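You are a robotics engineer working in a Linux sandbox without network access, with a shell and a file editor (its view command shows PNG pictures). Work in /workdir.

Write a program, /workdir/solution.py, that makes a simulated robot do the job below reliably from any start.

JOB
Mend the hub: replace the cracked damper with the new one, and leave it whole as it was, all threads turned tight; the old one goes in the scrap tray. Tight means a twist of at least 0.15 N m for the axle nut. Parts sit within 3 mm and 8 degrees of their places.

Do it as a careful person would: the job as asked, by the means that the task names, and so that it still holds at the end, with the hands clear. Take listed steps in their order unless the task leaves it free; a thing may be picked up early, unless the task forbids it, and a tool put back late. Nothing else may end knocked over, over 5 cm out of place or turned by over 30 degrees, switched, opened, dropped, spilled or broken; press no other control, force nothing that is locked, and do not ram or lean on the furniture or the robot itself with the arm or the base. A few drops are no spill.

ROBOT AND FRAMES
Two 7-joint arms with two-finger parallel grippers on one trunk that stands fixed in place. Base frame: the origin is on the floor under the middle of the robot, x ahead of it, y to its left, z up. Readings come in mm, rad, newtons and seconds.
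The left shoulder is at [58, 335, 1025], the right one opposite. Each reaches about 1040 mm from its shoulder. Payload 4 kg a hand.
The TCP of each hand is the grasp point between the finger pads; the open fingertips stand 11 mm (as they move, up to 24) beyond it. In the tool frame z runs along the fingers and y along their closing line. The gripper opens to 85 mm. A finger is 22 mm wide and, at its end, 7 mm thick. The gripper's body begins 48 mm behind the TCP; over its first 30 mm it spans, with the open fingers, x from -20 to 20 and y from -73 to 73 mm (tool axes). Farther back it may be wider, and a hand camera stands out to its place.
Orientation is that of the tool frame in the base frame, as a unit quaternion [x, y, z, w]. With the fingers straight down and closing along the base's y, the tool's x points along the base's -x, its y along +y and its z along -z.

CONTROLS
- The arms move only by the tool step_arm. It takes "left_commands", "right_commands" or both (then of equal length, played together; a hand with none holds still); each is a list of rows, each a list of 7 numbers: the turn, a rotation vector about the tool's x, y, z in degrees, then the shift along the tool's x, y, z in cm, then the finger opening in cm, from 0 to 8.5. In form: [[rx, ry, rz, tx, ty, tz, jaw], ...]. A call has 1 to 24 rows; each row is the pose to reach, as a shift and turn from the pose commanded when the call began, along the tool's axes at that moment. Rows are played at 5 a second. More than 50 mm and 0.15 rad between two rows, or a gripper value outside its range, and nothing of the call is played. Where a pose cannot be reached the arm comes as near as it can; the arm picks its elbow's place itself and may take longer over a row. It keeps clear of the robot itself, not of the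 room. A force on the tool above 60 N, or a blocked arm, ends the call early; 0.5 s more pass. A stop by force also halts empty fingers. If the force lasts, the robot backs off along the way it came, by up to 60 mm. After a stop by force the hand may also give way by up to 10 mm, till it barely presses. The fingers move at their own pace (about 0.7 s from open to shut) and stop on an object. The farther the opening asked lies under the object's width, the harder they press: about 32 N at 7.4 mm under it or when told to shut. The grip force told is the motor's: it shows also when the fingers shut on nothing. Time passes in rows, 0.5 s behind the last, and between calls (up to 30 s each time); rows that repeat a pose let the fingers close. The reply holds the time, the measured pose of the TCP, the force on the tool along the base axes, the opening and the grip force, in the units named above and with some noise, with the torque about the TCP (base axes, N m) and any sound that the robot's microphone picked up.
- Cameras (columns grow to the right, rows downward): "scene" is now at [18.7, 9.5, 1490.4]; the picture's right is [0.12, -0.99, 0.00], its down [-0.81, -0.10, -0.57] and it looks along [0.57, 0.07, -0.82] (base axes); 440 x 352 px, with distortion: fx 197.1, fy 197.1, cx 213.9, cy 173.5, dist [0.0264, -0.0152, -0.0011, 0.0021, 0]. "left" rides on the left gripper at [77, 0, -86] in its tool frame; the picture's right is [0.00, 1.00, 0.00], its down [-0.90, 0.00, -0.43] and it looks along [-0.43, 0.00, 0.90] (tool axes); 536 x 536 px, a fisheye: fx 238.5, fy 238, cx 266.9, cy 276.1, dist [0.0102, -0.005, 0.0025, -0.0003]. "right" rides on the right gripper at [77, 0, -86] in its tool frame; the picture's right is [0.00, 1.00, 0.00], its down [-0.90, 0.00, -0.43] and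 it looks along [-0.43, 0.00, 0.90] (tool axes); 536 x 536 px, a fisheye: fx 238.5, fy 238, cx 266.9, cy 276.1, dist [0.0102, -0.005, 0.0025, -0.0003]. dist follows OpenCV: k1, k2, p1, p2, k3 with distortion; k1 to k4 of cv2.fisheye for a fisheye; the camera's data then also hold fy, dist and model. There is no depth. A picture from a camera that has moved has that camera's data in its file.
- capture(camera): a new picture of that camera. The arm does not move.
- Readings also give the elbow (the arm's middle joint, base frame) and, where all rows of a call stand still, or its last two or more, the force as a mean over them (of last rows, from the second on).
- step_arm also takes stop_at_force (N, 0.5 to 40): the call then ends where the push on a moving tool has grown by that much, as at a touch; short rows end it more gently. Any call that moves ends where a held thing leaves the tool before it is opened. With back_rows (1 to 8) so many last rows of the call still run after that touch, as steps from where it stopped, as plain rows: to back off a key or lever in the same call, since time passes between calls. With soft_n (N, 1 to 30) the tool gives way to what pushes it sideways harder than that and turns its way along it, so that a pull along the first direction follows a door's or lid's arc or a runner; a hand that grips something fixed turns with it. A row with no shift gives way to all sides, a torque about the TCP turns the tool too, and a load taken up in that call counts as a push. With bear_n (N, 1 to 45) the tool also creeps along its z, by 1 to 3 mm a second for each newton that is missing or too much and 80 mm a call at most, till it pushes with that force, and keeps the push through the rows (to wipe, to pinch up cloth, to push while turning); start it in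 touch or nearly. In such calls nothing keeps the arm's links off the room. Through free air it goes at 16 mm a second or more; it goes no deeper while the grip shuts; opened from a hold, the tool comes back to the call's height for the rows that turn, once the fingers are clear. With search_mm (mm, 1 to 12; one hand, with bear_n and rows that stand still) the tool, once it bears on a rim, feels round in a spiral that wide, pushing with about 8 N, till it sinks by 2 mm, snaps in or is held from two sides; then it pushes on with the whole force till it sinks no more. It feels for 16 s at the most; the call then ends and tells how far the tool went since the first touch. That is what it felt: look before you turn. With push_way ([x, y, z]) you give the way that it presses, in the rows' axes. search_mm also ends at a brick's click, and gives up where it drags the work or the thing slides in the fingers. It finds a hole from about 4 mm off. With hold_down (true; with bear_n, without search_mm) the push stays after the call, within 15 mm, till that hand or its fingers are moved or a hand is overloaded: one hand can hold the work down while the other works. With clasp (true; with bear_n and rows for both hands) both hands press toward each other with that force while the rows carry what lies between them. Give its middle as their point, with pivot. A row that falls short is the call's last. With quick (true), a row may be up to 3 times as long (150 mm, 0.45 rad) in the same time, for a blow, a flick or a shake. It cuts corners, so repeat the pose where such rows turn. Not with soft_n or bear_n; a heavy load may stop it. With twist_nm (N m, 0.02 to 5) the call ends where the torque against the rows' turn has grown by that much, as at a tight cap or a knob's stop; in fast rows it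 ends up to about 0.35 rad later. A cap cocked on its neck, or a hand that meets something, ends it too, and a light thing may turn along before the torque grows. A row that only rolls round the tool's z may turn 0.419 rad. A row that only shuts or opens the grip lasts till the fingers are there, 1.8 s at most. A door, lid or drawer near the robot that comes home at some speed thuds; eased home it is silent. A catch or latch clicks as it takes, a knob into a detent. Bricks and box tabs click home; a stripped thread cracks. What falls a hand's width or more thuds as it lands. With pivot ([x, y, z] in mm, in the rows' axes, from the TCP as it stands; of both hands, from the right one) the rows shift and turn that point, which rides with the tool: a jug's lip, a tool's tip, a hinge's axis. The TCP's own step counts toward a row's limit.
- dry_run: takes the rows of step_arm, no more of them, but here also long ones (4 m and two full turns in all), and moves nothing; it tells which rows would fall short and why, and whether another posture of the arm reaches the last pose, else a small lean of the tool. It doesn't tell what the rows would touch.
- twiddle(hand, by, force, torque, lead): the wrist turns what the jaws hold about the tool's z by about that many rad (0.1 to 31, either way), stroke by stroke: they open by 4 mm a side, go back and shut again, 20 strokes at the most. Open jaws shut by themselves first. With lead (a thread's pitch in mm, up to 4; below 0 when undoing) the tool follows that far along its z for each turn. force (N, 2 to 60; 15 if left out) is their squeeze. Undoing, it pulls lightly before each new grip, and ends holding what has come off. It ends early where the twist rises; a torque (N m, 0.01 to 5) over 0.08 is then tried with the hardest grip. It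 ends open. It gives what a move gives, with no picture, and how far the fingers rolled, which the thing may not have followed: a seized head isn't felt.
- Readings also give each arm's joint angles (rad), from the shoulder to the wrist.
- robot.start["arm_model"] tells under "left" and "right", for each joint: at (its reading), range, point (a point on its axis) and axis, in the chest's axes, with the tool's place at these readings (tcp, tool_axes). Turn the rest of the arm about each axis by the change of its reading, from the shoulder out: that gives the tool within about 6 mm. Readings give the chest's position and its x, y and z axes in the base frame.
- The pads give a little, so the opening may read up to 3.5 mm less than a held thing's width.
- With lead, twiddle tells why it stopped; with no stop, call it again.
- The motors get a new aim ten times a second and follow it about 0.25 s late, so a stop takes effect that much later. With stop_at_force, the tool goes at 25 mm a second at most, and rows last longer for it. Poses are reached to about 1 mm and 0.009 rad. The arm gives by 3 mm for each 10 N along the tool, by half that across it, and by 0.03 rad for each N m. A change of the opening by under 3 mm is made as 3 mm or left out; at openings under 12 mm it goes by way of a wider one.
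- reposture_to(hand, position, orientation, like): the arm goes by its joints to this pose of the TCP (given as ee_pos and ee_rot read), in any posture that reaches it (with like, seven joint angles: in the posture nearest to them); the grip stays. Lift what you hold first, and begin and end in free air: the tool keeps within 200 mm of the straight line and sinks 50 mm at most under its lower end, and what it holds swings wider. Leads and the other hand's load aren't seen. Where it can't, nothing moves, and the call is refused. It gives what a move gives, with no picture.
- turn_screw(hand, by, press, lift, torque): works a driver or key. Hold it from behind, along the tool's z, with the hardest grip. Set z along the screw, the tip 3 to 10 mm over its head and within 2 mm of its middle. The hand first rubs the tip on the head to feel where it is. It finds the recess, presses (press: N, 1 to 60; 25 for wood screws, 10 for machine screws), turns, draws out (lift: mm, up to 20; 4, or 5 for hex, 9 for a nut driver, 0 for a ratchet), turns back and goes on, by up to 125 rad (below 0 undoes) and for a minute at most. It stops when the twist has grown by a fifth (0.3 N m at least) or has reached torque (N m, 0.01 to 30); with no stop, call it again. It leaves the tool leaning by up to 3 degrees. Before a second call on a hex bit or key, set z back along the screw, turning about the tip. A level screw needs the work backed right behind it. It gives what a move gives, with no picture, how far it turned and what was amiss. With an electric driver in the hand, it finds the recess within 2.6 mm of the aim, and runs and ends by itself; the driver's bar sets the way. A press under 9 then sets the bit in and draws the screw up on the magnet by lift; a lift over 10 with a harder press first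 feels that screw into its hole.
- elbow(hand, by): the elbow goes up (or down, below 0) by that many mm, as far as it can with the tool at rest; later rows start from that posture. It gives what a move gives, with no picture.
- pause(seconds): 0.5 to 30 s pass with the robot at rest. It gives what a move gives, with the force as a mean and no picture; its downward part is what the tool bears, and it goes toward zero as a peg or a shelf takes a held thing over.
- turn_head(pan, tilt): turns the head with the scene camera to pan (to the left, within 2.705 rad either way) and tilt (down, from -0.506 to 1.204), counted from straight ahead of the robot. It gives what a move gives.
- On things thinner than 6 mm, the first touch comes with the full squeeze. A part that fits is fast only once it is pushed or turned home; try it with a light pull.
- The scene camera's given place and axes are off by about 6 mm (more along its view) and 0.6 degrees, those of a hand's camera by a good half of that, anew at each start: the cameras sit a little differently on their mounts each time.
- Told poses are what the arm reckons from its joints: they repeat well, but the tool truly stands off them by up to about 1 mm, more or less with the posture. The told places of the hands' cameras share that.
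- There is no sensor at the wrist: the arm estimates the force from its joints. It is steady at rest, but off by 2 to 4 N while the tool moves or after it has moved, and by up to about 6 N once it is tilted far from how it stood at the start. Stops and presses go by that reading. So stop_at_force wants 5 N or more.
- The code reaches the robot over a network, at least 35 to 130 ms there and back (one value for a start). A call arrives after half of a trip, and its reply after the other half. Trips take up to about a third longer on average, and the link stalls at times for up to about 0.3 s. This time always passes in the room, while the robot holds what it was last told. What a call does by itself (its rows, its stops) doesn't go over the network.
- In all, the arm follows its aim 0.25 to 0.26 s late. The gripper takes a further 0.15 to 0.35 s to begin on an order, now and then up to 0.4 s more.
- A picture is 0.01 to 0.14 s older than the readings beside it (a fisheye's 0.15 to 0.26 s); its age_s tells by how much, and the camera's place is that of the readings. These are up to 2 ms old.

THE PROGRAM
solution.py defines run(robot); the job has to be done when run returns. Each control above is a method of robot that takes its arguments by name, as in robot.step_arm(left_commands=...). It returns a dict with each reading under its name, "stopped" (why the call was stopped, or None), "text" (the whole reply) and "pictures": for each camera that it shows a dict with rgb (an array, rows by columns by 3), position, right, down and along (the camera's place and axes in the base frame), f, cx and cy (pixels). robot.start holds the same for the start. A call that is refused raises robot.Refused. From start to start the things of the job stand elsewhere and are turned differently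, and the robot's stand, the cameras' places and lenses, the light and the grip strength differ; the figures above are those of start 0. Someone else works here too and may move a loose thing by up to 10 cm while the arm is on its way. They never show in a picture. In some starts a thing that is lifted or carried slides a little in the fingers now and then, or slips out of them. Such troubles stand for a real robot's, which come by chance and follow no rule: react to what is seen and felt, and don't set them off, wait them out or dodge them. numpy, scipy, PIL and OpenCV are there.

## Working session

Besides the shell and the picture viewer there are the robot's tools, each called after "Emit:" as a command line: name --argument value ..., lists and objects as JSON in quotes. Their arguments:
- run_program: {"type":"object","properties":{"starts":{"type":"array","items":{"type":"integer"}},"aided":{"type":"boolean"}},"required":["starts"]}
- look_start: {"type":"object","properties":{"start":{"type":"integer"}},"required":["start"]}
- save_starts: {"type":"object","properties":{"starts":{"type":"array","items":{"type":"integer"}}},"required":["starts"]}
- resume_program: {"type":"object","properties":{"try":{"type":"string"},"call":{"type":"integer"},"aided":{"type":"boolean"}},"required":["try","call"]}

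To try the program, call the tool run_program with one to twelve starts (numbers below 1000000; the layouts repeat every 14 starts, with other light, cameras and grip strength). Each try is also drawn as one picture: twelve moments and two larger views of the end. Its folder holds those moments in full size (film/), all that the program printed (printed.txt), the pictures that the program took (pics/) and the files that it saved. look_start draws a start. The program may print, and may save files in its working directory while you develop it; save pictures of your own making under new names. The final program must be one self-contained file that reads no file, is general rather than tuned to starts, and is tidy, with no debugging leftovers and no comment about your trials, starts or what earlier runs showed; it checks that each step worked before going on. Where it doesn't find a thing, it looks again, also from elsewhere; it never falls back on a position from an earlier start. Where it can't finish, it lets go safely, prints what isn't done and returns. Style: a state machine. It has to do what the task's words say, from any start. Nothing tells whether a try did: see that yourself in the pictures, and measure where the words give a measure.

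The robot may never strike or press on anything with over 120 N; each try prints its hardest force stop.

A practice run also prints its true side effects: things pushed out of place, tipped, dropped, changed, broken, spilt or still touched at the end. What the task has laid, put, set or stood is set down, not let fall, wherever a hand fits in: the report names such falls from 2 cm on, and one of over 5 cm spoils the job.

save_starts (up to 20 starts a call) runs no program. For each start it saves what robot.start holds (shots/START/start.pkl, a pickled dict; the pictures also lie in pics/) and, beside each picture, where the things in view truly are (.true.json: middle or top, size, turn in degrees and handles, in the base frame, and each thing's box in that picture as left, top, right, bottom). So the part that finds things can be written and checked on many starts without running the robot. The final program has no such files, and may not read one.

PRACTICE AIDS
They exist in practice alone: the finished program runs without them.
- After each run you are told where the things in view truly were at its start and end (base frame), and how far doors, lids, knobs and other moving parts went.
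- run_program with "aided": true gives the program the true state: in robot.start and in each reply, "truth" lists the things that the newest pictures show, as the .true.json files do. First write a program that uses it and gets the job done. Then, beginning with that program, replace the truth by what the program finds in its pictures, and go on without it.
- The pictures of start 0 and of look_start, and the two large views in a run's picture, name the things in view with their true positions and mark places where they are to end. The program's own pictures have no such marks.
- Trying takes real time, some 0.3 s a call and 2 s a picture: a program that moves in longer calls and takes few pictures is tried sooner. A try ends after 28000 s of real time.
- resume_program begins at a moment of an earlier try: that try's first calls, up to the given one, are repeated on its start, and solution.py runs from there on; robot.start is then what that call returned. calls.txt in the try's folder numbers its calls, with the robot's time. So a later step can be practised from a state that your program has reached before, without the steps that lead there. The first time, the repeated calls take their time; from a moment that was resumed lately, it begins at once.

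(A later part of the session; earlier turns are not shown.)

```bash
cd /workdir; cat dev/p1_model.py dev/p3_arm.py
```

```text
"""Mend the hub: strip it, swap the cracked damper, rebuild it and tighten the nut.

Lengths are in mm and angles in degrees, in the base frame. The "yaw" of a hand is the
level direction in which its camera looks while the fingers point down; its "lean" tips
the wrist toward that direction, about the jaws' closing line.
"""
from copy import copy
from dataclasses import dataclass, replace
from itertools import combinations

import cv2
import numpy as np
from scipy.optimize import least_squares
from scipy.spatial.transform import Rotation

AHEAD, LEFT, UP = np.eye(3)

# Build of the hub and the things round it; heights count from the bench top.
BENCH_GUESS = 740.0     # a usual bench height, to aim the first look; it is then measured
AXLE_RADIUS, AXLE_TOP = 6.0, 134.0
HUB_RADIUS, HUB_FACE, FOOT_HALF, FOOT_TOP = 62.0, 51.0, 57.0, 12.0
POCKET_RING = 33.0      # the dampers, and the carrier's pins and bolts, stand on this circle
PLATE_TOP = 72.5        # upper face of the sprocket
BOLT_RADIUS, BOLT_TOP = 6.5, 77.5
HOLE_RING, HOLE_RADIUS = 54.3, 6.75
HOLE_ANGLES = 22.5 + 45.0 * np.arange(8)
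THREAD_PITCH, THREAD_TURNS = 1.25, 6.1
NUT_TORQUE = 0.4        # N m; the job asks for 0.15 at least
TRAY_HALF, TRAY_RIM, TRAY_FLOOR = np.array([54.0, 41.5]), 26.0, 4.0
LEAFLET_LEAN = 0.45     # it leans away by this much for each mm of height

WIDE_OPEN = 85.0
FINGER_HALF = 11.0      # half a finger's width
FINGER_REACH = 24.0     # the shut fingertips stand this far beyond the TCP
LEAST_LEAN, MOST_LEAN = -40.0, 70.0
CARRY_HEIGHT = 48.0     # a part is carried this high at least: just over all that is loose
CARRY_GAP = 12.0        # and this far clear of the rest, sideways
MOST_SLIDE = 17.0       # it can slide down this far in the fingers and still be held
SEARCH_HEIGHT = 100.0   # a look round is taken from at least this far above the place
LOOK_HEIGHT = 50.0      # a close look is taken from this far above the grip
RIM_BIAS = 0.8          # in such a look, rounded rims make a part seem this much nearer

# For turning the carrier over between the hands.
LEVEL_POSTURE = (0.1, 0.6, 0.0, 2.2, -1.7, 1.5, 1.1)    # rad; the hand points across the chest, with room to roll
STAND_OFF = 120.0       # that hand comes and goes by a place this far from the carrier
TURNING_ROOM = 110.0    # the working hand waits this far above it

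# How far toward the fingers a hand camera's view is free, as the slope of a ray from its axis.
BETWEEN_FINGERS, PAST_FINGERS, PAST_LOAD, PAST_CARRIER = 0.35, 0.14, 0.05, -0.47
# Least scores of an outline in the pictures: for a guess, a find, a find of the carrier (whose teeth
# break its outline), the tray and the sprocket's holes.
FAINT_FIT, CLEAR_FIT, TOOTHED_FIT, TRAY_FIT, HOLES_FIT = 0.19, 0.26, 0.205, 0.38, 0.45
MAX_STATES, MAX_TROUBLES, MAX_ROUNDS = 130, 9, 8

# Least and most brightness, redness and yellowness of a colour, as logarithms against the mat.
DARK = ((-3.0, -0.12, -0.15), (-0.35, 0.2, 0.17))
STEEL = ((-0.8, -0.1, -0.1), (1.2, 0.14, 0.18))
RED = ((-3.0, 0.42, -0.2), (1.0, 3.0, 0.35))
BROWN = ((-1.6, 0.17, 0.15), (-0.05, 0.6, 0.8))
GOLD = ((-0.6, 0.03, 0.22), (1.0, 0.28, 0.65))
YELLOW = ((-1.0, 0.1, 0.4), (1.0, 0.6, 3.0))


@dataclass(frozen=True)
class Part:
    name: str
    colour: tuple
    body: tuple     # stacked cylinders (radius, bottom, top), from the part's foot
    rings: tuple    # radii of the circles that show on its ends
    skin: tuple     # circles (radius, height) inside it, which show its colour
    waist: float    # the height on it that is best for the jaws
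    seat: float     # height of its foot when it is fitted
    hang: float     # how far its foot hangs under the TCP in the working grip
    width: float    # what the jaws read in that grip
    opening: float  # the jaws' opening to come down round it
    rests: tuple    # the tilts at which it can lie on a flat top

    @property
    def radius(self):
        return max(r for r, _, _ in self.body)

    @property
    def height(self):
        return self.body[-1][2]

    @property
    def reversible(self):
        return len(self.body) == 1

    def depth(self, tilt):
        """How far its lowest point lies under its waist at this tilt."""
        rims = [(0.0, 0.0)] + [(r, z) for r, *ends in self.body for z in ends]
        return max(r * np.sin(np.radians(tilt)) + (self.waist - z) * np.cos(np.radians(tilt)) for r, z in rims)


NUT = Part("axle nut", DARK, body=((13, 0, 2), (10.2, 2, 13)), rings=(6,), skin=((10, 1), (8, 9)),
           waist=7.5, seat=119.0, hang=27.5, width=18.8, opening=38.0, rests=(0, 106, 180))
SPACER = Part("axle spacer", STEEL, body=((11.5, 0, 18.6),), rings=(6.5,), skin=((9, 1), (9, 17.6)),
              waist=9.3, seat=100.4, hang=25.5, width=22.9, opening=40.0, rests=(0, 90))
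SHIELD = Part("dust shield", RED, body=((20, 0, 6.5), (17, 9.3, 9.5)), rings=(6.5,), skin=((17, 3), (11, 7)),
              waist=3.5, seat=90.0, hang=23.2, width=39.6, opening=56.0, rests=(0, 90, 180))
CARRIER = Part("sprocket carrier", GOLD, body=((46, 18, 22), (71, 22, 24.5), (23, 24.5, 42)), rings=(6.5,),
               skin=((49, 23), (64, 23)), waist=33.0, seat=48.0, hang=47.3, width=46.1, opening=60.0, rests=(0, 180))
UPTURNED = replace(CARRIER, hang=41.0, width=75.0, opening=WIDE_OPEN)     # its grip by two opposite pins
OLD = Part("cracked damper", BROWN, body=((14, 0, 24),), rings=(6.5, 8.3), skin=((11, 5), (11, 19)),
           waist=12.0, seat=38.0, hang=37.6, width=24.9, opening=42.0, rests=(0, 90))
NEW = replace(OLD, name="new damper", colour=DARK)
STACK = (CARRIER, SHIELD, SPACER, NUT)
CARRIER_PLATE = PLATE_TOP - CARRIER.seat    # the upper face of its sprocket, over its foot
UPTURNED_PLATE = CARRIER.height - CARRIER.body[1][1]
FLANGE_RADIUS, PIN_RADIUS = CARRIER.body[0][0], 4.5


class Trouble(Exception):
    """A step did not work; the job looks at where things are and goes on."""


# ---------------------------------------------------------------- geometry

def wrap(angle, period=360.0):
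    return (angle + period / 2) % period - period / 2


def heading(angle):
    a = np.radians(angle)
    return np.stack([np.cos(a), np.sin(a), np.zeros_like(a)], -1)


def bearing(vector):
    return float(np.degrees(np.arctan2(vector[1], vector[0])))


def at_height(point, z):
    return np.array([point[0], point[1], z], float)


def level_distance(a, b):
    return np.linalg.norm((np.asarray(a) - b)[..., :2], axis=-1)


def frame(yaw, tilt=0.0):
    """Axes (as columns) of a frame turned by yaw, with its z tilted toward that heading."""
    return Rotation.from_euler("ZY", [yaw, tilt], degrees=True).as_matrix()


def grid(xs, ys, zs=(0.0,)):
    return np.stack(np.meshgrid(xs, ys, zs, indexing="ij"), -1).reshape(-1, 3).astype(float)


def box_distance(points, centre, yaw, half):
    """Level distance from points to a rectangle, below zero inside it."""
    over = np.abs((points - centre) @ frame(yaw))[..., :2] - half
    return np.linalg.norm(np.maximum(over, 0), axis=-1) + np.minimum(over.max(-1), 0)


def circle(centre, radius, count=24):
    """Points on a level circle, and its tangents there."""
    angles = np.arange(count) * 360.0 / count
    return centre + radius * heading(angles), heading(angles + 90.0)


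def hidden(points, eye, body, foot=np.zeros(3)):
    """Which points a stack of upright cylinders hides from the eye."""
    points = points - foot
    ray = eye - foot - points
    rise = np.where(np.abs(ray[..., 2]) < 1e-6, 1e-6, ray[..., 2])
    nearest = -(points[..., :2] * ray[..., :2]).sum(-1) / ((ray[..., :2] ** 2).sum(-1) + 1e-9)
    result = np.zeros(points.shape[:-1], bool)
    for radius, bottom, top in body:
        ends = np.clip([(z - points[..., 2]) / rise for z in (bottom + 0.05, top - 0.05)], 0, 1)
        low, high = ends.min(0), ends.max(0)
        closest = points + np.clip(nearest, low, high)[..., None] * ray
        result |= (high > low) & (np.linalg.norm(closest[..., :2], axis=-1) < radius - 0.3)
    return result


@dataclass(frozen=True, eq=False)
class Pose:
    """How a part lies: the point of its axis at its waist, and that axis's tilt toward a heading."""
    part: Part
    centre: np.ndarray
    toward: float = 0.0
    tilt: float = 0.0
    score: float = 0.0      # how well the pictures show it so

    @classmethod
    def standing(cls, part, foot):
        return cls(part, foot + part.waist * UP)

    @property
    def axes(self):
        return frame(self.toward, self.tilt)

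    @property
    def foot(self):
        return self.centre - self.part.waist * self.axes[:, 2]

    @property
    def bottom(self):
        return self.centre[2] - self.part.depth(self.tilt)

    @property
    def top(self):
        return self.centre[2] + self.part.depth(180.0 - self.tilt)

    def nudged(self, turn):
        """The pose after a small turn (a rotation vector in its own axes) about its centre."""
        axis = self.axes @ Rotation.from_rotvec(turn, degrees=True).apply(UP)
        return replace(self, toward=bearing(axis), tilt=float(np.degrees(np.arccos(np.clip(axis[2], -1, 1)))))

    def skin(self):
        return self.foot + np.vstack([circle(z * UP, r, 10)[0] for r, z in self.part.skin]) @ self.axes.T

    def outline(self, eye):
        """The part's edges that the eye can see: points and tangents."""
        part, foot, axes = self.part, self.foot, self.axes
        local = (eye - foot) @ axes
        away = np.hypot(local[0], local[1])
        edges = [circle(z * UP, r, 16) for r in part.rings for z in (part.body[0][1], part.height)]
        for radius, bottom, top in part.body:
            edges += [circle(top * UP, radius), circle(bottom * UP, radius)]
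            heights = np.arange(bottom + 2.0, top, 3.0)[:, None] * UP
            if away > radius:
                swing = np.degrees(np.arccos(radius / away))
                edges += [(heights + radius * heading(bearing(local) + side), np.tile(UP, (len(heights), 1)))
                          for side in (-swing, swing)]
        points, tangents = (np.vstack(e) for e in zip(*edges))
        seen = ~hidden(points, local, part.body)
        return foot + points[seen] @ axes.T, tangents[seen] @ axes.T


# ---------------------------------------------------------------- one arm

def hand_axes(yaw, lean=0.0):
    return frame(yaw, lean) * [-1.0, 1.0, -1.0]


def fingertip_reach(opening):
    return FINGER_REACH - 13.0 * ((opening - 15.0) / 70.0) ** 2


def finger_points(opening, depth, *outs):
    ys = [side * (opening / 2 + out) for out in outs for side in (-1, 1)]
    return grid((-FINGER_HALF, 0, FINGER_HALF), ys, (depth,))


def fingertips(opening):
    return finger_points(opening, fingertip_reach(opening), 0, 3.5, 7)


def hand_shape(opening):
    """Points on the hand and wrist behind the fingertips, in the tool's axes."""
    fingers = [finger_points(opening, *level) for level in ((8, 0, 9), (-2, 0, 14), (-22, 10, 21, 32))]
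    body = grid((-20, 0, 20), np.linspace(-73, 73, 13), (-46,))
    camera = grid(np.linspace(40, 100, 6), np.linspace(-25, 25, 5), (-70, -110))
    wrist = [circle(depth * UP, 40.0 if depth > -140 else 47.0, 16)[0] for depth in np.arange(-80, -361, -20)]
    return np.vstack([*fingers, body, camera, *wrist])


class Arm:
    """Moves one hand to poses in the base frame, and keeps count of the pose commanded."""

    def __init__(self, robot, hand):
        self.robot, self.hand = robot, hand
        self.reading = robot.start
        self.mount = np.zeros(6)
        model = robot.start["arm_model"][hand]
        joints = np.array(model["point"])
        self.shoulder = np.array(robot.start["chest position"]) + joints[1]
        self.outward = LEFT * np.sign(self.shoulder[1])
        self.home = self.shoulder + 295.0 * AHEAD + 50.0 * self.outward + 125.0 * UP
        self.meeting = self.shoulder + 340.0 * AHEAD - 155.0 * self.outward + 125.0 * UP
        self.length = np.linalg.norm(joints[3] - joints[1]) + np.linalg.norm(joints[5] - joints[3]) - 6.0
        self.tool_length = np.linalg.norm(model["tcp"] - joints[5])
        self.shoulder_sense = np.sign(np.dot(model["axis"][0], UP))
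        self.wrist_sense = np.sign(np.dot(model["axis"][6], UP))
        self.jaw = self.width
        self.resync()

    def read(self, name):
        return np.array(self.reading[f"{self.hand}_{name}"], float)

    @property
    def position(self):
        return self.read("ee_pos")

    @property
    def axes(self):
        return Rotation.from_quat(self.read("ee_rot")).as_matrix()

    @property
    def width(self):
        return float(self.read("gripper_width"))

    @property
    def gripping(self):
        return self.read("grip_force") > 5.0 and self.width > 2 * AXLE_RADIUS + 2.0

    @property
    def pinching(self):
        """Whether the jaws press on something as thin as the sprocket."""
        return self.read("grip_force") > 5.0 and 2.0 < self.width < 10.0

    @property
    def yaw(self):
        return bearing(self.aim_axes[:, 1]) - 90.0

    @property
    def lean(self):
        lean = np.degrees(np.arctan2(self.aim_axes[2, 0], -self.aim_axes[2, 2]))
        return 5.0 * round(lean / 5.0)

    def resync(self):
        """Take the measured pose for the commanded one."""
        self.aim, self.aim_axes, self.doubt = self.position, self.axes, 1.0

    def refine_aim(self):
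        """In free air the readings scatter round the commanded pose; average them into it."""
        if np.linalg.norm(self.position - self.aim) > 4.0:
            self.resync()
            return
        gain = self.doubt / (self.doubt + 1)
        self.doubt = self.doubt * (1 - gain) + 0.01
        turn = Rotation.from_matrix(self.aim_axes.T @ self.axes).as_rotvec()
        self.aim = self.aim + gain * (self.position - self.aim)
        self.aim_axes = self.aim_axes @ Rotation.from_rotvec(gain * turn).as_matrix()

    def reach_centre(self, yaw=0.0, lean=0.0):
        """With the hand held so, the TCP stays in a ball of the arm's length round this point."""
        return self.shoulder + self.tool_length * hand_axes(yaw, lean)[:, 2]

    def spare_reach(self, points, yaw=0.0, lean=0.0):
        return self.length - np.linalg.norm(points - self.reach_centre(yaw, lean), axis=-1)

    def within_reach(self, point, yaw=0.0, lean=0.0):
        """The point, drawn in at its height as far as the arm needs."""
        out = point - self.reach_centre(yaw, lean)
        radius = np.sqrt(max(self.length ** 2 - out[2] ** 2, 0.0))
        return point - at_height(out, 0.0) * max(0.0, 1 - radius / np.linalg.norm(out[:2]))

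    def ceiling(self):
        """How high the hand gets if it goes straight up."""
        centre = self.reach_centre(self.yaw, self.lean)
        return centre[2] + np.sqrt(max(self.length ** 2 - level_distance(self.aim, centre) ** 2, 0.0))

    def wrist_angle(self, point, yaw):
        """About where the last joint would stand at that pose, if it turned there directly."""
        swing = wrap(bearing(point - self.shoulder) - bearing(self.aim - self.shoulder))
        return np.degrees(self.read("joint angles")[6]) + self.wrist_sense * (wrap(yaw - self.yaw) - swing)

    def strain(self, point, yaw):
        """How far the last joint would stand from the middle of its range."""
        return abs(wrap(self.wrist_angle(point, yaw)))

    def yaw_for_wrist(self, point, angle=0.0):
        return self.yaw + self.wrist_sense * (angle - self.wrist_angle(point, self.yaw))

    def call(self, control, **arguments):
        try:
            self.reading = getattr(self.robot, control)(**arguments)
        except self.robot.Refused as refusal:
            raise Trouble(f"{control} was refused: {refusal}") from refusal
        return self.reading["stopped"] or ""

    def play(self, poses, **options):
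        """Go through (point, axes) poses; True where a touch that was asked for ended it early."""
        for first in range(0, len(poses), 24):
            batch = poses[first:first + 24]
            rows = [[*Rotation.from_matrix(self.aim_axes.T @ axes).as_rotvec(degrees=True).tolist(),
                     *(self.aim_axes.T @ (point - self.aim) / 10).tolist(), min(self.jaw, WIDE_OPEN) / 10]
                    for point, axes in batch]
            stop = self.call("step_arm", **{f"{self.hand}_commands": rows}, **options)
            self.aim, self.aim_axes = batch[-1]
            if "out of reach" in self.reading["text"]:
                stop = f"the {self.hand} arm fell short"
            felt = "as much as was asked" in stop or ("bear_n" in options and "left the tool" not in stop)
            if stop and not felt:
                self.resync()
                raise Trouble(stop)
            if stop:
                return True
        return False

    def line(self, point, yaw, lean, step):
        """The poses of a straight way from here; the wrist turns the way that its range allows."""
        turn, tip = wrap(yaw - self.yaw), lean - self.lean
        if abs(turn) > 1.0:
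            wrist = self.wrist_angle(point, yaw)
            turn += self.wrist_sense * (wrap(wrist) - wrist)
        count = int(np.ceil(max(1.0, np.linalg.norm(point - self.aim) / step, np.hypot(turn / 7.0, tip / 4.0))))
        return [(self.aim + share * (point - self.aim), hand_axes(self.yaw + share * turn, self.lean + share * tip))
                for share in np.arange(count + 1) / count]

    def follow(self, poses):
        self.play(poses[1:] + poses[-1:])
        self.refine_aim()

    def move(self, point=None, yaw=None, lean=None, jaw=None, step=35.0):
        """A straight move through free air."""
        poses = self.line(self.aim if point is None else point, self.yaw if yaw is None else yaw,
                          self.lean if lean is None else lean, step)
        self.jaw = self.jaw if jaw is None else jaw
        self.follow(poses)

    def shift(self, way, step, **options):
        """A straight move that keeps the hand's axes, whatever they are."""
        count = int(np.ceil(max(1.0, np.linalg.norm(way) / step)))
        poses = [(self.aim + share * way, self.aim_axes) for share in np.arange(1, count + 1) / count]
        return self.play(poses + poses[-1:], **options)

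    def reposture(self, point, axes, like):
        """Go to a pose by the joints. Where no way is found nothing moves, and it is asked for anew."""
        for tries_left in reversed(range(MAX_ROUNDS)):
            try:
                self.call("reposture_to", hand=self.hand, position=point.tolist(), like=list(like),
                          orientation=Rotation.from_matrix(axes).as_quat().tolist())
                break
            except Trouble:
                if not tries_left:
                    raise
        self.resync()

    def go_home(self):
        """Take up the working posture: fingers down, elbow up, the other joints in mid-range."""
        out = bearing(self.home - self.shoulder)
        like = (self.shoulder_sense * np.radians(out), 0.1, 0.0, 1.5, 0.0, 1.55, 0.0)
        self.reposture(self.home, hand_axes(out + 180.0), like)

    def feel_down(self, z, step=1.5):
        """Sink toward height z until something bears the hand; the height it came to."""
        target, previous = at_height(self.aim, z), np.inf
        for _ in range(4):
            if not self.shift(target - self.aim, step, stop_at_force=6.0):
                break
            height = self.position[2]
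            self.aim, self.doubt = at_height(target, height), max(self.doubt, 0.2)
            if previous - height < 0.6:
                break
            previous = height
        return self.position[2]

    def feel_for_hole(self, width):
        """Press lightly and spiral until what is held sinks."""
        self.play([(self.aim, self.aim_axes)] * 2, bear_n=8.0, search_mm=width)
        self.resync()
        return self.position[2]

    def wiggle(self):
        """Press lightly and turn to and fro, so that pins find their holes."""
        turns = [self.aim_axes @ frame(angle) for angle in (1, 2, 3, 4, 2, 0, -1, -2, -3, -4, -2, 0, 0)]
        self.play([(self.aim, axes) for axes in turns], bear_n=5.0)
        self.resync()
        return self.position[2]

    def set_jaws(self, opening):
        self.jaw = opening
        self.play([(self.aim, self.aim_axes)])

    def twiddle(self, sense, torque):
        """One round of turning the nut: why it stopped, and the turns that the fingers made."""
        stop = self.call("twiddle", hand=self.hand, by=31.0 * sense, force=25.0, torque=torque,
                         lead=THREAD_PITCH * sense)
        self.resync()
        self.jaw = 0.0 if self.gripping else self.width
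        return stop, abs(float(self.reading.get("fingers rolled", 0.0))) / (2 * np.pi)

    def look(self, clear=PAST_FINGERS):
        return View(self.robot.capture(camera=self.hand)["pictures"][self.hand], self.mount, clear)
```

```bash
cd /workdir; cat dev/wrap.py dev/ev.py dev/ld.py dev/map.py; N=40 python3 dev/ev.py 055 1 | cut -c1-220
```

```text
# ======== test wrapper
import pickle as _pk, time as _tm, builtins as _bi, traceback as _tb
DROPS=@DROPS@
_log=None
def _L(*a): _bi.print(*a,file=_log,flush=True)
_prev=[None]
def print(*a):
    _L('PRINT',*a); t=str(a[0]).replace('; the commanded pose is now the measured one','')[:100]
    if 'injected' not in t and t!=_prev[0]: _bi.print(t)
    _prev[0]=t
def _fmt(x):
    if isinstance(x,Pose): return f"<{x.part.name} {np.round(x.centre,1)} to {x.toward:.0f} tilt {x.tilt:.0f} s {x.score:.2f}>"
    if isinstance(x,Part): return x.name
    if isinstance(x,np.ndarray): return str(np.round(x,3 if x.size==6 else 1)) if x.size<7 else '[..]'
    if isinstance(x,float): return f'{x:.2f}'
    if isinstance(x,(list,tuple)): return '('+', '.join(_fmt(y) for y in x[:5])+')'
    if isinstance(x,View): return 'V'
    return str(x)[:40]
class _Guard:
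    def __init__(s,r,calls=1100,secs=1500):
        s._r=r; s._n=0; s._max=calls; s._t=_tm.time()+secs; s.start=r.start; s.Refused=r.Refused; s._last={}; s.job=None
        s.rng=np.random.default_rng(int(r.start['pictures']['scene']['rgb'].sum())+abs(DROPS)); s.drops=0; s.next=s.rng.integers(1,4); s.lifts=0
    def inject(s,kw):
        j=s.job; key=j.arm.hand+'_commands'
        if DROPS<=0 or s.drops>=4 or not j.held or j.askew or key not in kw or len(kw)>1: return None
        if DROPS==93:
            rows=kw[key]; P=np.array([j.arm.aim+j.arm.aim_axes@(10*np.array(r[3:6])) for r in rows]); o=j.bench.origin
            if j.held is not NUT or s.state not in('park','fit') or level_distance(j.arm.aim,o)>6 or s.state in s.__dict__.setdefault('done',[]): return None
            s.done.append(s.state); free=o[2]+AXLE_TOP+j.held.hang; z=free+s.rng.uniform(-3,6)
            up=at_height(o,z)-j.arm.aim; R=lambda d,w=0:[0,0,0,*(j.arm.aim_axes.T@d/10).tolist(),w]
            _L('INJECT',j.held.name,z-free); _bi.print('inject',s.state,j.held.name,'over',round(z-free))
            return {key:[R(up*k/4) for k in range(1,5)]+[R(up)]*2+[R(up,j.held.width/10+1.2)]}
        if DROPS==92:
            rows=kw[key]; P=np.array([j.arm.aim+j.arm.aim_axes@(10*np.array(r[3:6])) for r in rows]); o=j.bench.origin
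            if s.state!='park' or j.held is not CARRIER or s.drops or level_distance(P[-1],o)<40: return None
            free=o[2]+AXLE_TOP+j.held.hang-18; z=free+s.rng.uniform(20,35); off=s.rng.uniform(1.5,9)*heading(s.rng.uniform(0,360))
            up=at_height(j.arm.aim,z)-j.arm.aim; R=lambda d,w=0:[0,0,0,*(j.arm.aim_axes.T@d/10).tolist(),w]
            s.drops+=1; _L('INJECT',j.held.name,z-free,off); _bi.print('inject',s.state,j.held.name,'over',round(z-free),'off',round(np.linalg.norm(off),1))
            return {key:[R(up*k/3) for k in range(1,4)]+[R(up+off)]*2+[R(up+off,j.held.width/10+0.8)]}
        if DROPS>=91:
            rows=kw[key]; P=np.array([j.arm.aim+j.arm.aim_axes@(10*np.array(r[3:6])) for r in rows]); o=j.bench.origin
            if s.state not in('park','fit') or j.held in(OLD,NEW) or level_distance(np.vstack([P,j.arm.aim]),o).max()>6 or s.drops>=3: return None
            lo=min(P[-1][2],j.arm.aim[2]); hi=max(P[-1][2],j.arm.aim[2])
            if hi-lo<3 and s.state=='park' or s.rng.random()>(0.7 if j.held is CARRIER else 0.4) or j.held.name+s.state in s.__dict__.setdefault('done',[]): return None
            s.done.append(j.held.name+s.state)
            free=o[2]+AXLE_TOP+j.held.hang-(18 if j.held is CARRIER else 0)
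            z=s.rng.uniform(min(max(lo,free-8),hi),hi); off=s.rng.uniform(0,3.5)*heading(s.rng.uniform(0,360))*(z>free+1)
            up=at_height(j.arm.aim,z)-j.arm.aim; R=lambda d,w=0:[0,0,0,*(j.arm.aim_axes.T@d/10).tolist(),w]
            s.drops+=1; _L('INJECT',j.held.name,z-free,off); _bi.print('inject',s.state,j.held.name,'over',round(z-free),'off',round(np.linalg.norm(off),1))
            return {key:[R(up*k/8) for k in range(1,9)]+[R(up+off)]*2+[R(up+off,j.held.width/10+0.8)]}
        if DROPS>=90:
            if j.held is not CARRIER or s.drops or s.state!='park': return None
            rows=kw[key]; P=[j.arm.aim+j.arm.aim_axes@(10*np.array(r[3:6])) for r in rows]
            if np.linalg.norm((P[-1]-P[0])[:2])<40: return None
            off=s.rng.uniform(6,60); f=off/np.linalg.norm((P[-1]-P[0])[:2]); row=[0,0,0,*(j.arm.aim_axes.T@at_height((P[-1]-P[0])*f,0)/10).tolist(),0]
            s.drops+=1; _L('INJECT',j.held.name,round(off)); _bi.print('inject',round(off))
            return {key:[[x/2 for x in row],row,row,row,row[:6]+[6.5]]}
        if s.state not in ('park','fit','scrap') or s.lifts<s.next: return None
        rows=kw[key]; P=[j.arm.aim+j.arm.aim_axes@(10*np.array(r[3:6])) for r in rows]
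        if np.linalg.norm((P[-1]-P[0])[:2])<40: return None
        d=level_distance(np.array(P),j.bench.origin)
        i=int(s.rng.integers(min(len(d),23))); rows=[list(r) for r in rows[:i+1]]; rows.append(rows[-1][:6]+[j.held.opening/10])
        s.drops+=1; s.next=s.lifts+s.rng.integers(2,4); _L('INJECT',j.held.name,np.round(d[i])); _bi.print('inject',j.held.name,round(d[i]),'h',round(P[i][2]-j.held.hang-j.bench.origin[2]))
        return {key:rows}
    def __getattr__(s,k):
        f=getattr(s._r,k)
        def g(**kw):
            s._n+=1
            if s._n>s._max or _tm.time()>s._t: raise SystemExit('watchdog')
            inj=s.inject(kw) if k=='step_arm' else None
            r=f(**(inj or kw))
            if inj: r=dict(r,stopped='the held thing left the tool (injected)')
            if k=='capture':
                b=s.job.bench
                _pk.dump(dict(r,state=s._last,mount=s.job.arm.mount,bench=b and dict(vars(b),fitted=[p.name for p in b.fitted],loose={p.name:(q.centre,q.toward,q.tilt) for p,q in b.loose.items()}),lost=[p.name for p in s.job.lost],held=s.job.held and s.job.held.name),open(f'c{s._n:03d}.pkl','wb'))
                _L(s._n,'capture',[(t['name'],t['centre'],t['yaw'],t['tilt']) for t in r.get('truth',[]) if 'centre' in t and any(n in t['name'] for n in ('damper','axle','shield','carrier','tray'))])
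            else:
                s._last={a:b for a,b in r.items() if a!='pictures'}
                h=kw.get('hand') or ('left' if 'left_commands' in kw else 'right')
                ex=[t[:110] for t in r['text'].split('\n') if not t.startswith(('left_','right_','clock','chest','head','left joints allow','right joints allow'))]
                if h+'_ee_pos' in r: _L(s._n,k,h,r['clock'],r[h+'_ee_pos'],'F',r[h+'_force'],'Tz',r[h+'_wrist_torque'][2],'w',r[h+'_gripper_width'],r[h+'_grip_force'],'j',np.round(r[h+'_joint angles'][2:],2).tolist(),'el',np.round(r[h+'_elbow']).tolist(),ex)
            return r
        return g
_run=run
def run(robot):
    global _log
    _log=open('log.txt','w'); g=_Guard(robot); t=_tm.time(); seq=[]
    def state(f,n):
        def w(self):
            g.job=self; g.state=n; _L('==',n,self.part.name if self.part else '',g._n)
            if n in('survey','rescue','drag','hand_over'): seq.append(n)
            if DROPS in(90,92) and n=='find_cracked': raise SystemExit('reached find_cracked')
            try: return f(self)
            except Trouble: raise
            except Exception: _L(_tb.format_exc()); _bi.print('BUG',_tb.format_exc()[-500:]); raise
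        w.__name__=n; return w
    for n in 'find_hub look_elsewhere measure_hub survey find_cracked undo_nut take_off park fetch rescue drag stand_up take_by_pins hand_over take_back dismiss_helper scrap fit feel_seat tighten check recover leave'.split(): setattr(Job,n,state(getattr(Job,n),n))
    def trace(c,n,args=True):
        f=getattr(c,n) if c else globals()[n]
        def w(*a,**k):
            t0=_tm.process_time(); r=f(*a,**k)
            if n=='lift': g.lifts+=1
            _L('   .',n,_fmt(a[1:]) if args else '','->',_fmt(r),f'{_tm.process_time()-t0:.1f}s'); return r
        setattr(c,n,w) if c else globals().__setitem__(n,w)
    for n in 'see_standing note awkward_grip leaning_place see_carrier_held set_down lift'.split(): trace(Job,n)
    for n in 'guesses find_tray tray_floor_shows'.split(): trace(Bench,n,False)
    for n in 'feel_down feel_for_hole wiggle twiddle'.split(): trace(Arm,n)
    trace(None,'calibrate',False); trace(None,'fit_sprocket',False)
    _gr=Job.grasp; cnt=[0]
    def gr(self,part,tcp,top,slack=2.5):
        if DROPS<0 and not self.askew and cnt[0]<3 and g.rng.random()<(0.5 if part in (SPACER,CARRIER) else 0.2):
            hi={NUT:6.5,SPACER:13,SHIELD:3.5,CARRIER:12,OLD:7,NEW:7}[part]; s=g.rng.uniform(0.65*hi,hi); tcp=tcp+s*UP; cnt[0]+=1
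            _L('SLIDE',part.name,s); _bi.print('slide',g.state,part.name,round(s,1))
        return _gr(self,part,tcp,top,slack)
    Job.grasp=gr
    _ps=Job.parking_spot; blocked=[]
    def ps(self,part,keep_clear=(),ignored=()):
        if DROPS==93 and part in(NUT,SPACER,SHIELD) and part not in blocked:
            blocked.append(part); spot,parts=self.carrier_spot()
            if not parts:
                pts=self.bench.free_spots(CARRIER,())[0]; return pts[level_distance(pts,spot)<70].mean(0)
        return _ps(self,part,keep_clear,ignored)
    Job.parking_spot=ps
    _to=Job.take_off
    def take_off(self):
        r=_to(self)
        if r.__name__=='choose' and not self.held: _bi.print('clearing')
        return r
    Job.take_off=take_off
    _pn=Bench.pose_near
    def pn(self,part,views,centre,span):
        r=_pn(self,part,views,centre,span)
        if span>7: _L('   . second look',_fmt(r))
        return r
    Bench.pose_near=pn
    try: _run(g)
    except SystemExit as e: _bi.print(e)
    except Exception: _L(_tb.format_exc()); _bi.print(_tb.format_exc()[-700:])
    _bi.print('calls',g._n,'real',round(_tm.time()-t),'surveys',seq.count('survey'),'rescues',seq.count('rescue'),'drags',seq.count('drag'),'flips',seq.count('hand_over'))
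import sys,re
run,s=sys.argv[1:3]; what=sys.argv[3:] or ['sprocket carrier']; last={}; on=False; k=0
for l in open(f'/workdir/runs/{run}_start{s}/log.txt'):
    l=l.rstrip(); on|='INJECT' in l
    if not on: continue
    out=None
    if ' capture ' in l:
        for w in what:
            m=re.search(r"\('%s', ([^)]*)\)"%w,l)
            if m and m.group(1)!=last.get(w): last[w]=m.group(1); out=(out or '')+l.split()[0]+' '+w[-7:]+' '+m.group(1)+' '
    elif l.startswith(('==','PRINT')) or 'second look' in l or 'awkward' in l: out=l[:120].replace('sprocket ','')
    elif 'guesses' in l: out=l.replace('sprocket carrier ','')[:125]
    if out and k<int(__import__('os').environ.get('N',22)): print(out); k+=1
import sys,glob,pickle,re,time; sys.path.insert(0,'/workdir/dev')
from sol import *
import vw,dr
PARTS={p.name:p for p in (NUT,SPACER,SHIELD,CARRIER,OLD,NEW)}
def fmt(x): return f"<{np.round(x.centre,1)} to {x.toward:.0f} tilt {x.tilt:.0f} s {x.score:.2f}>"
def cap(run,start,n):
    r=pickle.load(open(f'/workdir/runs/{run}_start{start}/c{n:03d}.pkl','rb'))
    v=View(list(r['pictures'].values())[0],r['mount']); b=None
    if r['bench']:
        b=Bench(0,0); vars(b).update(r['bench']); b.fitted={PARTS[n] for n in b.fitted}
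        b.loose={PARTS[n]:Pose(PARTS[n],*q) for n,q in b.loose.items()}
    return v,b,r
def caps(run,start): return sorted(int(f[-7:-4]) for f in glob.glob(f'/workdir/runs/{run}_start{start}/c[0-9]*.pkl'))
def tr(r,part):
    n=part.name.replace('new ','')
    return [(np.array(t['centre']),t['yaw'],t['tilt']) for t in r.get('truth',[]) if t['name']==n and 'centre' in t]
import sys; sys.path.insert(0,'/workdir/dev')
from ld import *
def draw(b,extra=(),n=620,half=310):
    im=np.full((n,n,3),90,np.uint8)
    c=b.origin+frame(b.yaw)@np.r_[(b.low+b.high)/2,0]
    P=lambda p:(int(n/2-(p[1]-c[1])*n/2/half),int(n/2-(p[0]-c[0])*n/2/half))
    S=n/2/half
    def rect(mid,yaw,h,col):
        q=[P(mid+frame(yaw)@np.array([a*h[0],d*h[1],0])) for a,d in((1,1),(1,-1),(-1,-1),(-1,1))]
        cv2.fillPoly(im,[np.array(q)],col)
    rect(c,b.yaw,(b.high-b.low)/2,(230,230,230)); rect(b.origin,b.yaw,(57,57),(120,120,160)); cv2.circle(im,P(b.origin),int(62*S),(80,80,80),-1)
    if b.tray: rect(*b.tray,TRAY_HALF,(0,220,220))
    for p,q in b.loose.items(): cv2.circle(im,P(q.centre),int(p.radius*S),(0,0,200),-1)
    for pts,col in extra:
        for p in pts: cv2.circle(im,P(p),1,col,-1)
    return im
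if __name__=='__main__':
    ims=[]
    for run,s in (('048',4),('048',9)):
        n=caps(run,s)[-1]; v,b,r=cap(run,s,n); b.fitted-={CARRIER}
        ims.append(draw(b,[(b.free_spots(CARRIER,())[0],(0,160,0))]))
    cv2.imwrite('dev/o.png',np.hstack(ims))
PRINT park: the held thing left the tool (injected)
== recover dust shield 71
== survey dust shield 74
76 carrier [663.0, 23.0, 809.0], -45.0, 0 
   . guesses  -> (<dust shield [621.7 108.8 743.1] to 180 tilt 0 s 0.48>, <dust shield [943.5 -91.8 745.6] to 0 tilt 180 s 0.
   . second look <dust shield [621.7 108.8 743.1] to 180 tilt 0 s 0.50>
== take_off carrier 86
== park carrier 97
106 carrier [605.0, -131.0, 761.0], -45.0, 0 
== fetch dust shield 106
== park dust shield 115
PRINT park: stopped in row 2 (left hand): the held thing left the tool; the commanded pose is now the measured one
== recover dust shield 121
== survey dust shield 124
   . guesses  -> (<dust shield [623.9 136.4 743.1] to 180 tilt 0 s 0.52>, <dust shield [929.4 -85.3 759.6] to 315 tilt 90 s 0
   . second look <dust shield [623.4 136.4 743.1] to 180 tilt 0 s 0.53>
== find_cracked cracked damper 136
== take_off cracked damper 138
== scrap cracked damper 143
PRINT scrap: the held thing left the tool (injected)
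== recover cracked damper 145
== survey cracked damper 148
   . guesses  -> (<cracked damper [588.9  -1.3 753.6] to 46 tilt 90 s 0.31>, <cracked damper [479.8  -8.2 754.6] to -159 tilt
   . second look <cracked damper [588.4  -1.8 753.6] to 40 tilt 90 s 0.35>
== rescue cracked damper 160
   . awkward_grip (<cracked damper [588.4  -1.8 753.6] to 40 tilt 90 s 0.35>) -> None 0.4s
== drag cracked damper 160
== survey cracked damper 166
   . guesses  -> (<cracked damper [596.4 -12.9 753.6] to 23 tilt 90 s 0.27>, <cracked damper [483.3  -6.8 757.6] to 129 tilt 
   . second look <cracked damper [596.4 -12.4 753.6] to 29 tilt 90 s 0.30>
== rescue cracked damper 179
   . awkward_grip (<cracked damper [596.4 -12.4 753.6] to 29 tilt 90 s 0.30>) -> ([586.  -18.2 767.3], 29.00, -25.00) 0.
PRINT rescue: the fingers came down on something at the cracked damper
== recover cracked damper 186
== survey cracked damper 188
   . guesses  -> (<cracked damper [596.7 -12.6 753.6] to 29 tilt 90 s 0.30>, <cracked damper [482.9  -4.8 755.6] to 0 tilt 0 
   . second look <cracked damper [596.7 -12.6 753.6] to 111 tilt 90 s 0.26>
   . second look <cracked damper [483.4  -8.8 757.6] to -9 tilt 90 s 0.22>
   . second look <cracked damper [540.7   9.8 757.6] to 111 tilt 90 s 0.16>
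   . guesses  -> (<cracked damper [597.2 -11.1 753.6] to 26 tilt 90 s 0.29>, <cracked damper [486.8  -6.8 757.6] to 114 tilt 
```

```bash
cd /workdir; for s in 1 15; do echo "--- $s"; grep -n -E "^==|PRINT|awkward|leaning|second look|INJECT" runs/055_start$s/log.txt | tail -42 | cut -c1-170; done; echo '--- 16'; grep -n -E "^==|PRINT|awkward|leaning|second look|INJECT" runs/055_start16/log.txt | tail -30 | cut -c1-170
```

```text
--- 1
418:   . second look <cracked damper [504.9  -2.3 757.6] to 154 tilt 90 s 0.39>
420:== fetch new damper 281
432:== fit new damper 288
442:== feel_seat new damper 295
449:== fetch sprocket carrier 300
464:== fit sprocket carrier 309
466:INJECT sprocket carrier 0.0
468:PRINT fit: the held thing left the tool (injected)
469:== recover sprocket carrier 311
473:== survey sprocket carrier 314
488:   . second look <sprocket carrier [661.5  23.5 817.1] to -90 tilt 0 s 0.35>
490:== fetch sprocket carrier 326
496:== survey sprocket carrier 329
512:   . second look <sprocket carrier [662.   23.5 816.1] to -90 tilt 0 s 0.34>
514:== fetch sprocket carrier 342
520:== survey sprocket carrier 345
536:   . second look <sprocket carrier [661.5  24.  817.1] to -90 tilt 0 s 0.34>
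538:== fetch sprocket carrier 358
539:== rescue sprocket carrier 358
540:   . awkward_grip (<sprocket carrier [661.5  24.  817.1] to -90 tilt 0 s 0.34>) -> ([661.5  28.5 833.7], -90.00, -15.00) 1.4s
552:== stand_up sprocket carrier 367
553:   . leaning_place ([  0.    0.  -17.1], -15.00, 0.00) -> None 0.0s
554:   . leaning_place ([  0.    0.  -17.1], -10.00, 5.00) -> None 0.0s
555:   . leaning_place ([  0.    0.  -17.1], -5.00, 10.00) -> None 0.0s
556:   . leaning_place ([  0.    0.  -17.1], 0.00, 15.00) -> None 0.0s
557:PRINT stand_up: there is no room to stand the sprocket carrier up
558:== recover sprocket carrier 367
560:== stand_up sprocket carrier 368
561:   . leaning_place ([  0.    0.  -17.1], -15.00, 0.00) -> None 0.0s
562:   . leaning_place ([  0.    0.  -17.1], -10.00, 5.00) -> None 0.0s
563:   . leaning_place ([  0.    0.  -17.1], -5.00, 10.00) -> None 0.0s
564:   . leaning_place ([  0.    0.  -17.1], 0.00, 15.00) -> None 0.0s
565:PRINT stand_up: there is no room to stand the sprocket carrier up
566:== recover sprocket carrier 368
567:== stand_up sprocket carrier 368
568:   . leaning_place ([  0.    0.  -17.1], -15.00, 0.00) -> None 0.0s
569:   . leaning_place ([  0.    0.  -17.1], -10.00, 5.00) -> None 0.0s
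570:   . leaning_place ([  0.    0.  -17.1], -5.00, 10.00) -> None 0.0s
571:   . leaning_place ([  0.    0.  -17.1], 0.00, 15.00) -> None 0.0s
572:PRINT stand_up: there is no room to stand the sprocket carrier up
573:== leave sprocket carrier 368
585:PRINT Not done: the sprocket carrier is not fitted; the dust shield is not fitted; the axle spacer is not fitted; the axle nut is not fitted; the nut is not tightened
--- 15
329:   . leaning_place ([ -0.    0.  -17.1], -15.00, 0.07) -> None 0.0s
330:   . leaning_place ([ -0.    0.  -17.1], -10.00, 5.07) -> None 0.0s
331:   . leaning_place ([ -0.    0.  -17.1], -5.00, 10.07) -> None 0.0s
332:   . leaning_place ([ -0.    0.  -17.1], 0.00, 15.07) -> None 0.0s
333:PRINT stand_up: there is no room to stand the sprocket carrier up
334:== recover sprocket carrier 213
335:== stand_up sprocket carrier 213
336:   . leaning_place ([ -0.    0.  -17.1], -15.00, 0.07) -> None 0.0s
337:   . leaning_place ([ -0.    0.  -17.1], -10.00, 5.07) -> None 0.0s
338:   . leaning_place ([ -0.    0.  -17.1], -5.00, 10.07) -> None 0.0s
339:   . leaning_place ([ -0.    0.  -17.1], 0.00, 15.07) -> None 0.0s
340:PRINT stand_up: there is no room to stand the sprocket carrier up
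341:== recover sprocket carrier 213
342:== stand_up sprocket carrier 213
343:   . leaning_place ([ -0.    0.  -17.1], -15.00, 0.07) -> None 0.0s
344:   . leaning_place ([ -0.    0.  -17.1], -10.00, 5.07) -> None 0.0s
345:   . leaning_place ([ -0.    0.  -17.1], -5.00, 10.07) -> None 0.0s
346:   . leaning_place ([ -0.    0.  -17.1], 0.00, 15.07) -> None 0.0s
347:PRINT stand_up: there is no room to stand the sprocket carrier up
348:== recover sprocket carrier 213
349:== stand_up sprocket carrier 213
350:   . leaning_place ([ -0.    0.  -17.1], -15.00, 0.07) -> None 0.0s
351:   . leaning_place ([ -0.    0.  -17.1], -10.00, 5.07) -> None 0.0s
352:   . leaning_place ([ -0.    0.  -17.1], -5.00, 10.07) -> None 0.0s
353:   . leaning_place ([ -0.    0.  -17.1], 0.00, 15.07) -> None 0.0s
354:PRINT stand_up: there is no room to stand the sprocket carrier up
355:== recover sprocket carrier 213
356:== stand_up sprocket carrier 213
357:   . leaning_place ([ -0.    0.  -17.1], -15.00, 0.07) -> None 0.0s
358:   . leaning_place ([ -0.    0.  -17.1], -10.00, 5.07) -> None 0.0s
359:   . leaning_place ([ -0.    0.  -17.1], -5.00, 10.07) -> None 0.0s
360:   . leaning_place ([ -0.    0.  -17.1], 0.00, 15.07) -> None 0.0s
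361:PRINT stand_up: there is no room to stand the sprocket carrier up
362:== recover sprocket carrier 213
363:== stand_up sprocket carrier 213
364:   . leaning_place ([ -0.    0.  -17.1], -15.00, 0.07) -> None 0.0s
365:   . leaning_place ([ -0.    0.  -17.1], -10.00, 5.07) -> None 0.0s
366:   . leaning_place ([ -0.    0.  -17.1], -5.00, 10.07) -> None 0.0s
367:   . leaning_place ([ -0.    0.  -17.1], 0.00, 15.07) -> None 0.0s
368:PRINT stand_up: there is no room to stand the sprocket carrier up
369:== leave sprocket carrier 213
378:PRINT Not done: the new damper is not fitted; the sprocket carrier is not fitted; the dust shield is not fitted; the axle spacer is not fitted; the axle nut is not fi
--- 16
536:== recover dust shield 348
539:== survey dust shield 350
554:   . second look <dust shield [495.3  78.2 748. ] to 180 tilt 0 s 0.42>
556:== fetch dust shield 362
557:== rescue dust shield 362
558:   . awkward_grip (<dust shield [495.3  78.2 748. ] to 180 tilt 0 s 0.42>) -> ([494.5  78.6 770.5], 510.00, 15.00) 1.4s
566:PRINT rescue: the fingers came down on something at the dust shield
567:== recover dust shield 368
570:== survey dust shield 370
586:   . second look <dust shield [496.1  77.4 748. ] to 180 tilt 0 s 0.41>
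588:== fetch dust shield 383
589:== rescue dust shield 383
590:   . awkward_grip (<dust shield [496.1  77.4 748. ] to 180 tilt 0 s 0.41>) -> ([493.1  82.6 770.5], 480.00, 15.00) 1.4s
598:PRINT rescue: the fingers came down on something at the dust shield
599:== recover dust shield 389
602:== survey dust shield 391
618:   . second look <dust shield [496.6  76.9 748. ] to 180 tilt 0 s 0.41>
620:== fetch dust shield 404
621:== rescue dust shield 404
622:   . awkward_grip (<dust shield [496.6  76.9 748. ] to 180 tilt 0 s 0.41>) -> ([500.   70.9 769.3], 480.00, -5.00) 1.3s
630:PRINT rescue: the fingers came down on something at the dust shield
631:== recover dust shield 410
634:== survey dust shield 412
650:   . second look <dust shield [497.1  75.9 748. ] to 180 tilt 0 s 0.41>
652:== fetch dust shield 425
653:== rescue dust shield 425
654:   . awkward_grip (<dust shield [497.1  75.9 748. ] to 180 tilt 0 s 0.41>) -> ([504.   71.9 768.4], 510.00, 0.00) 1.4s
661:PRINT rescue: the fingers came down on something at the dust shield
662:== leave dust shield 430
666:PRINT Not done: the dust shield is not fitted; the axle spacer is not fitted; the axle nut is not fitted; the nut is not tightened.
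```

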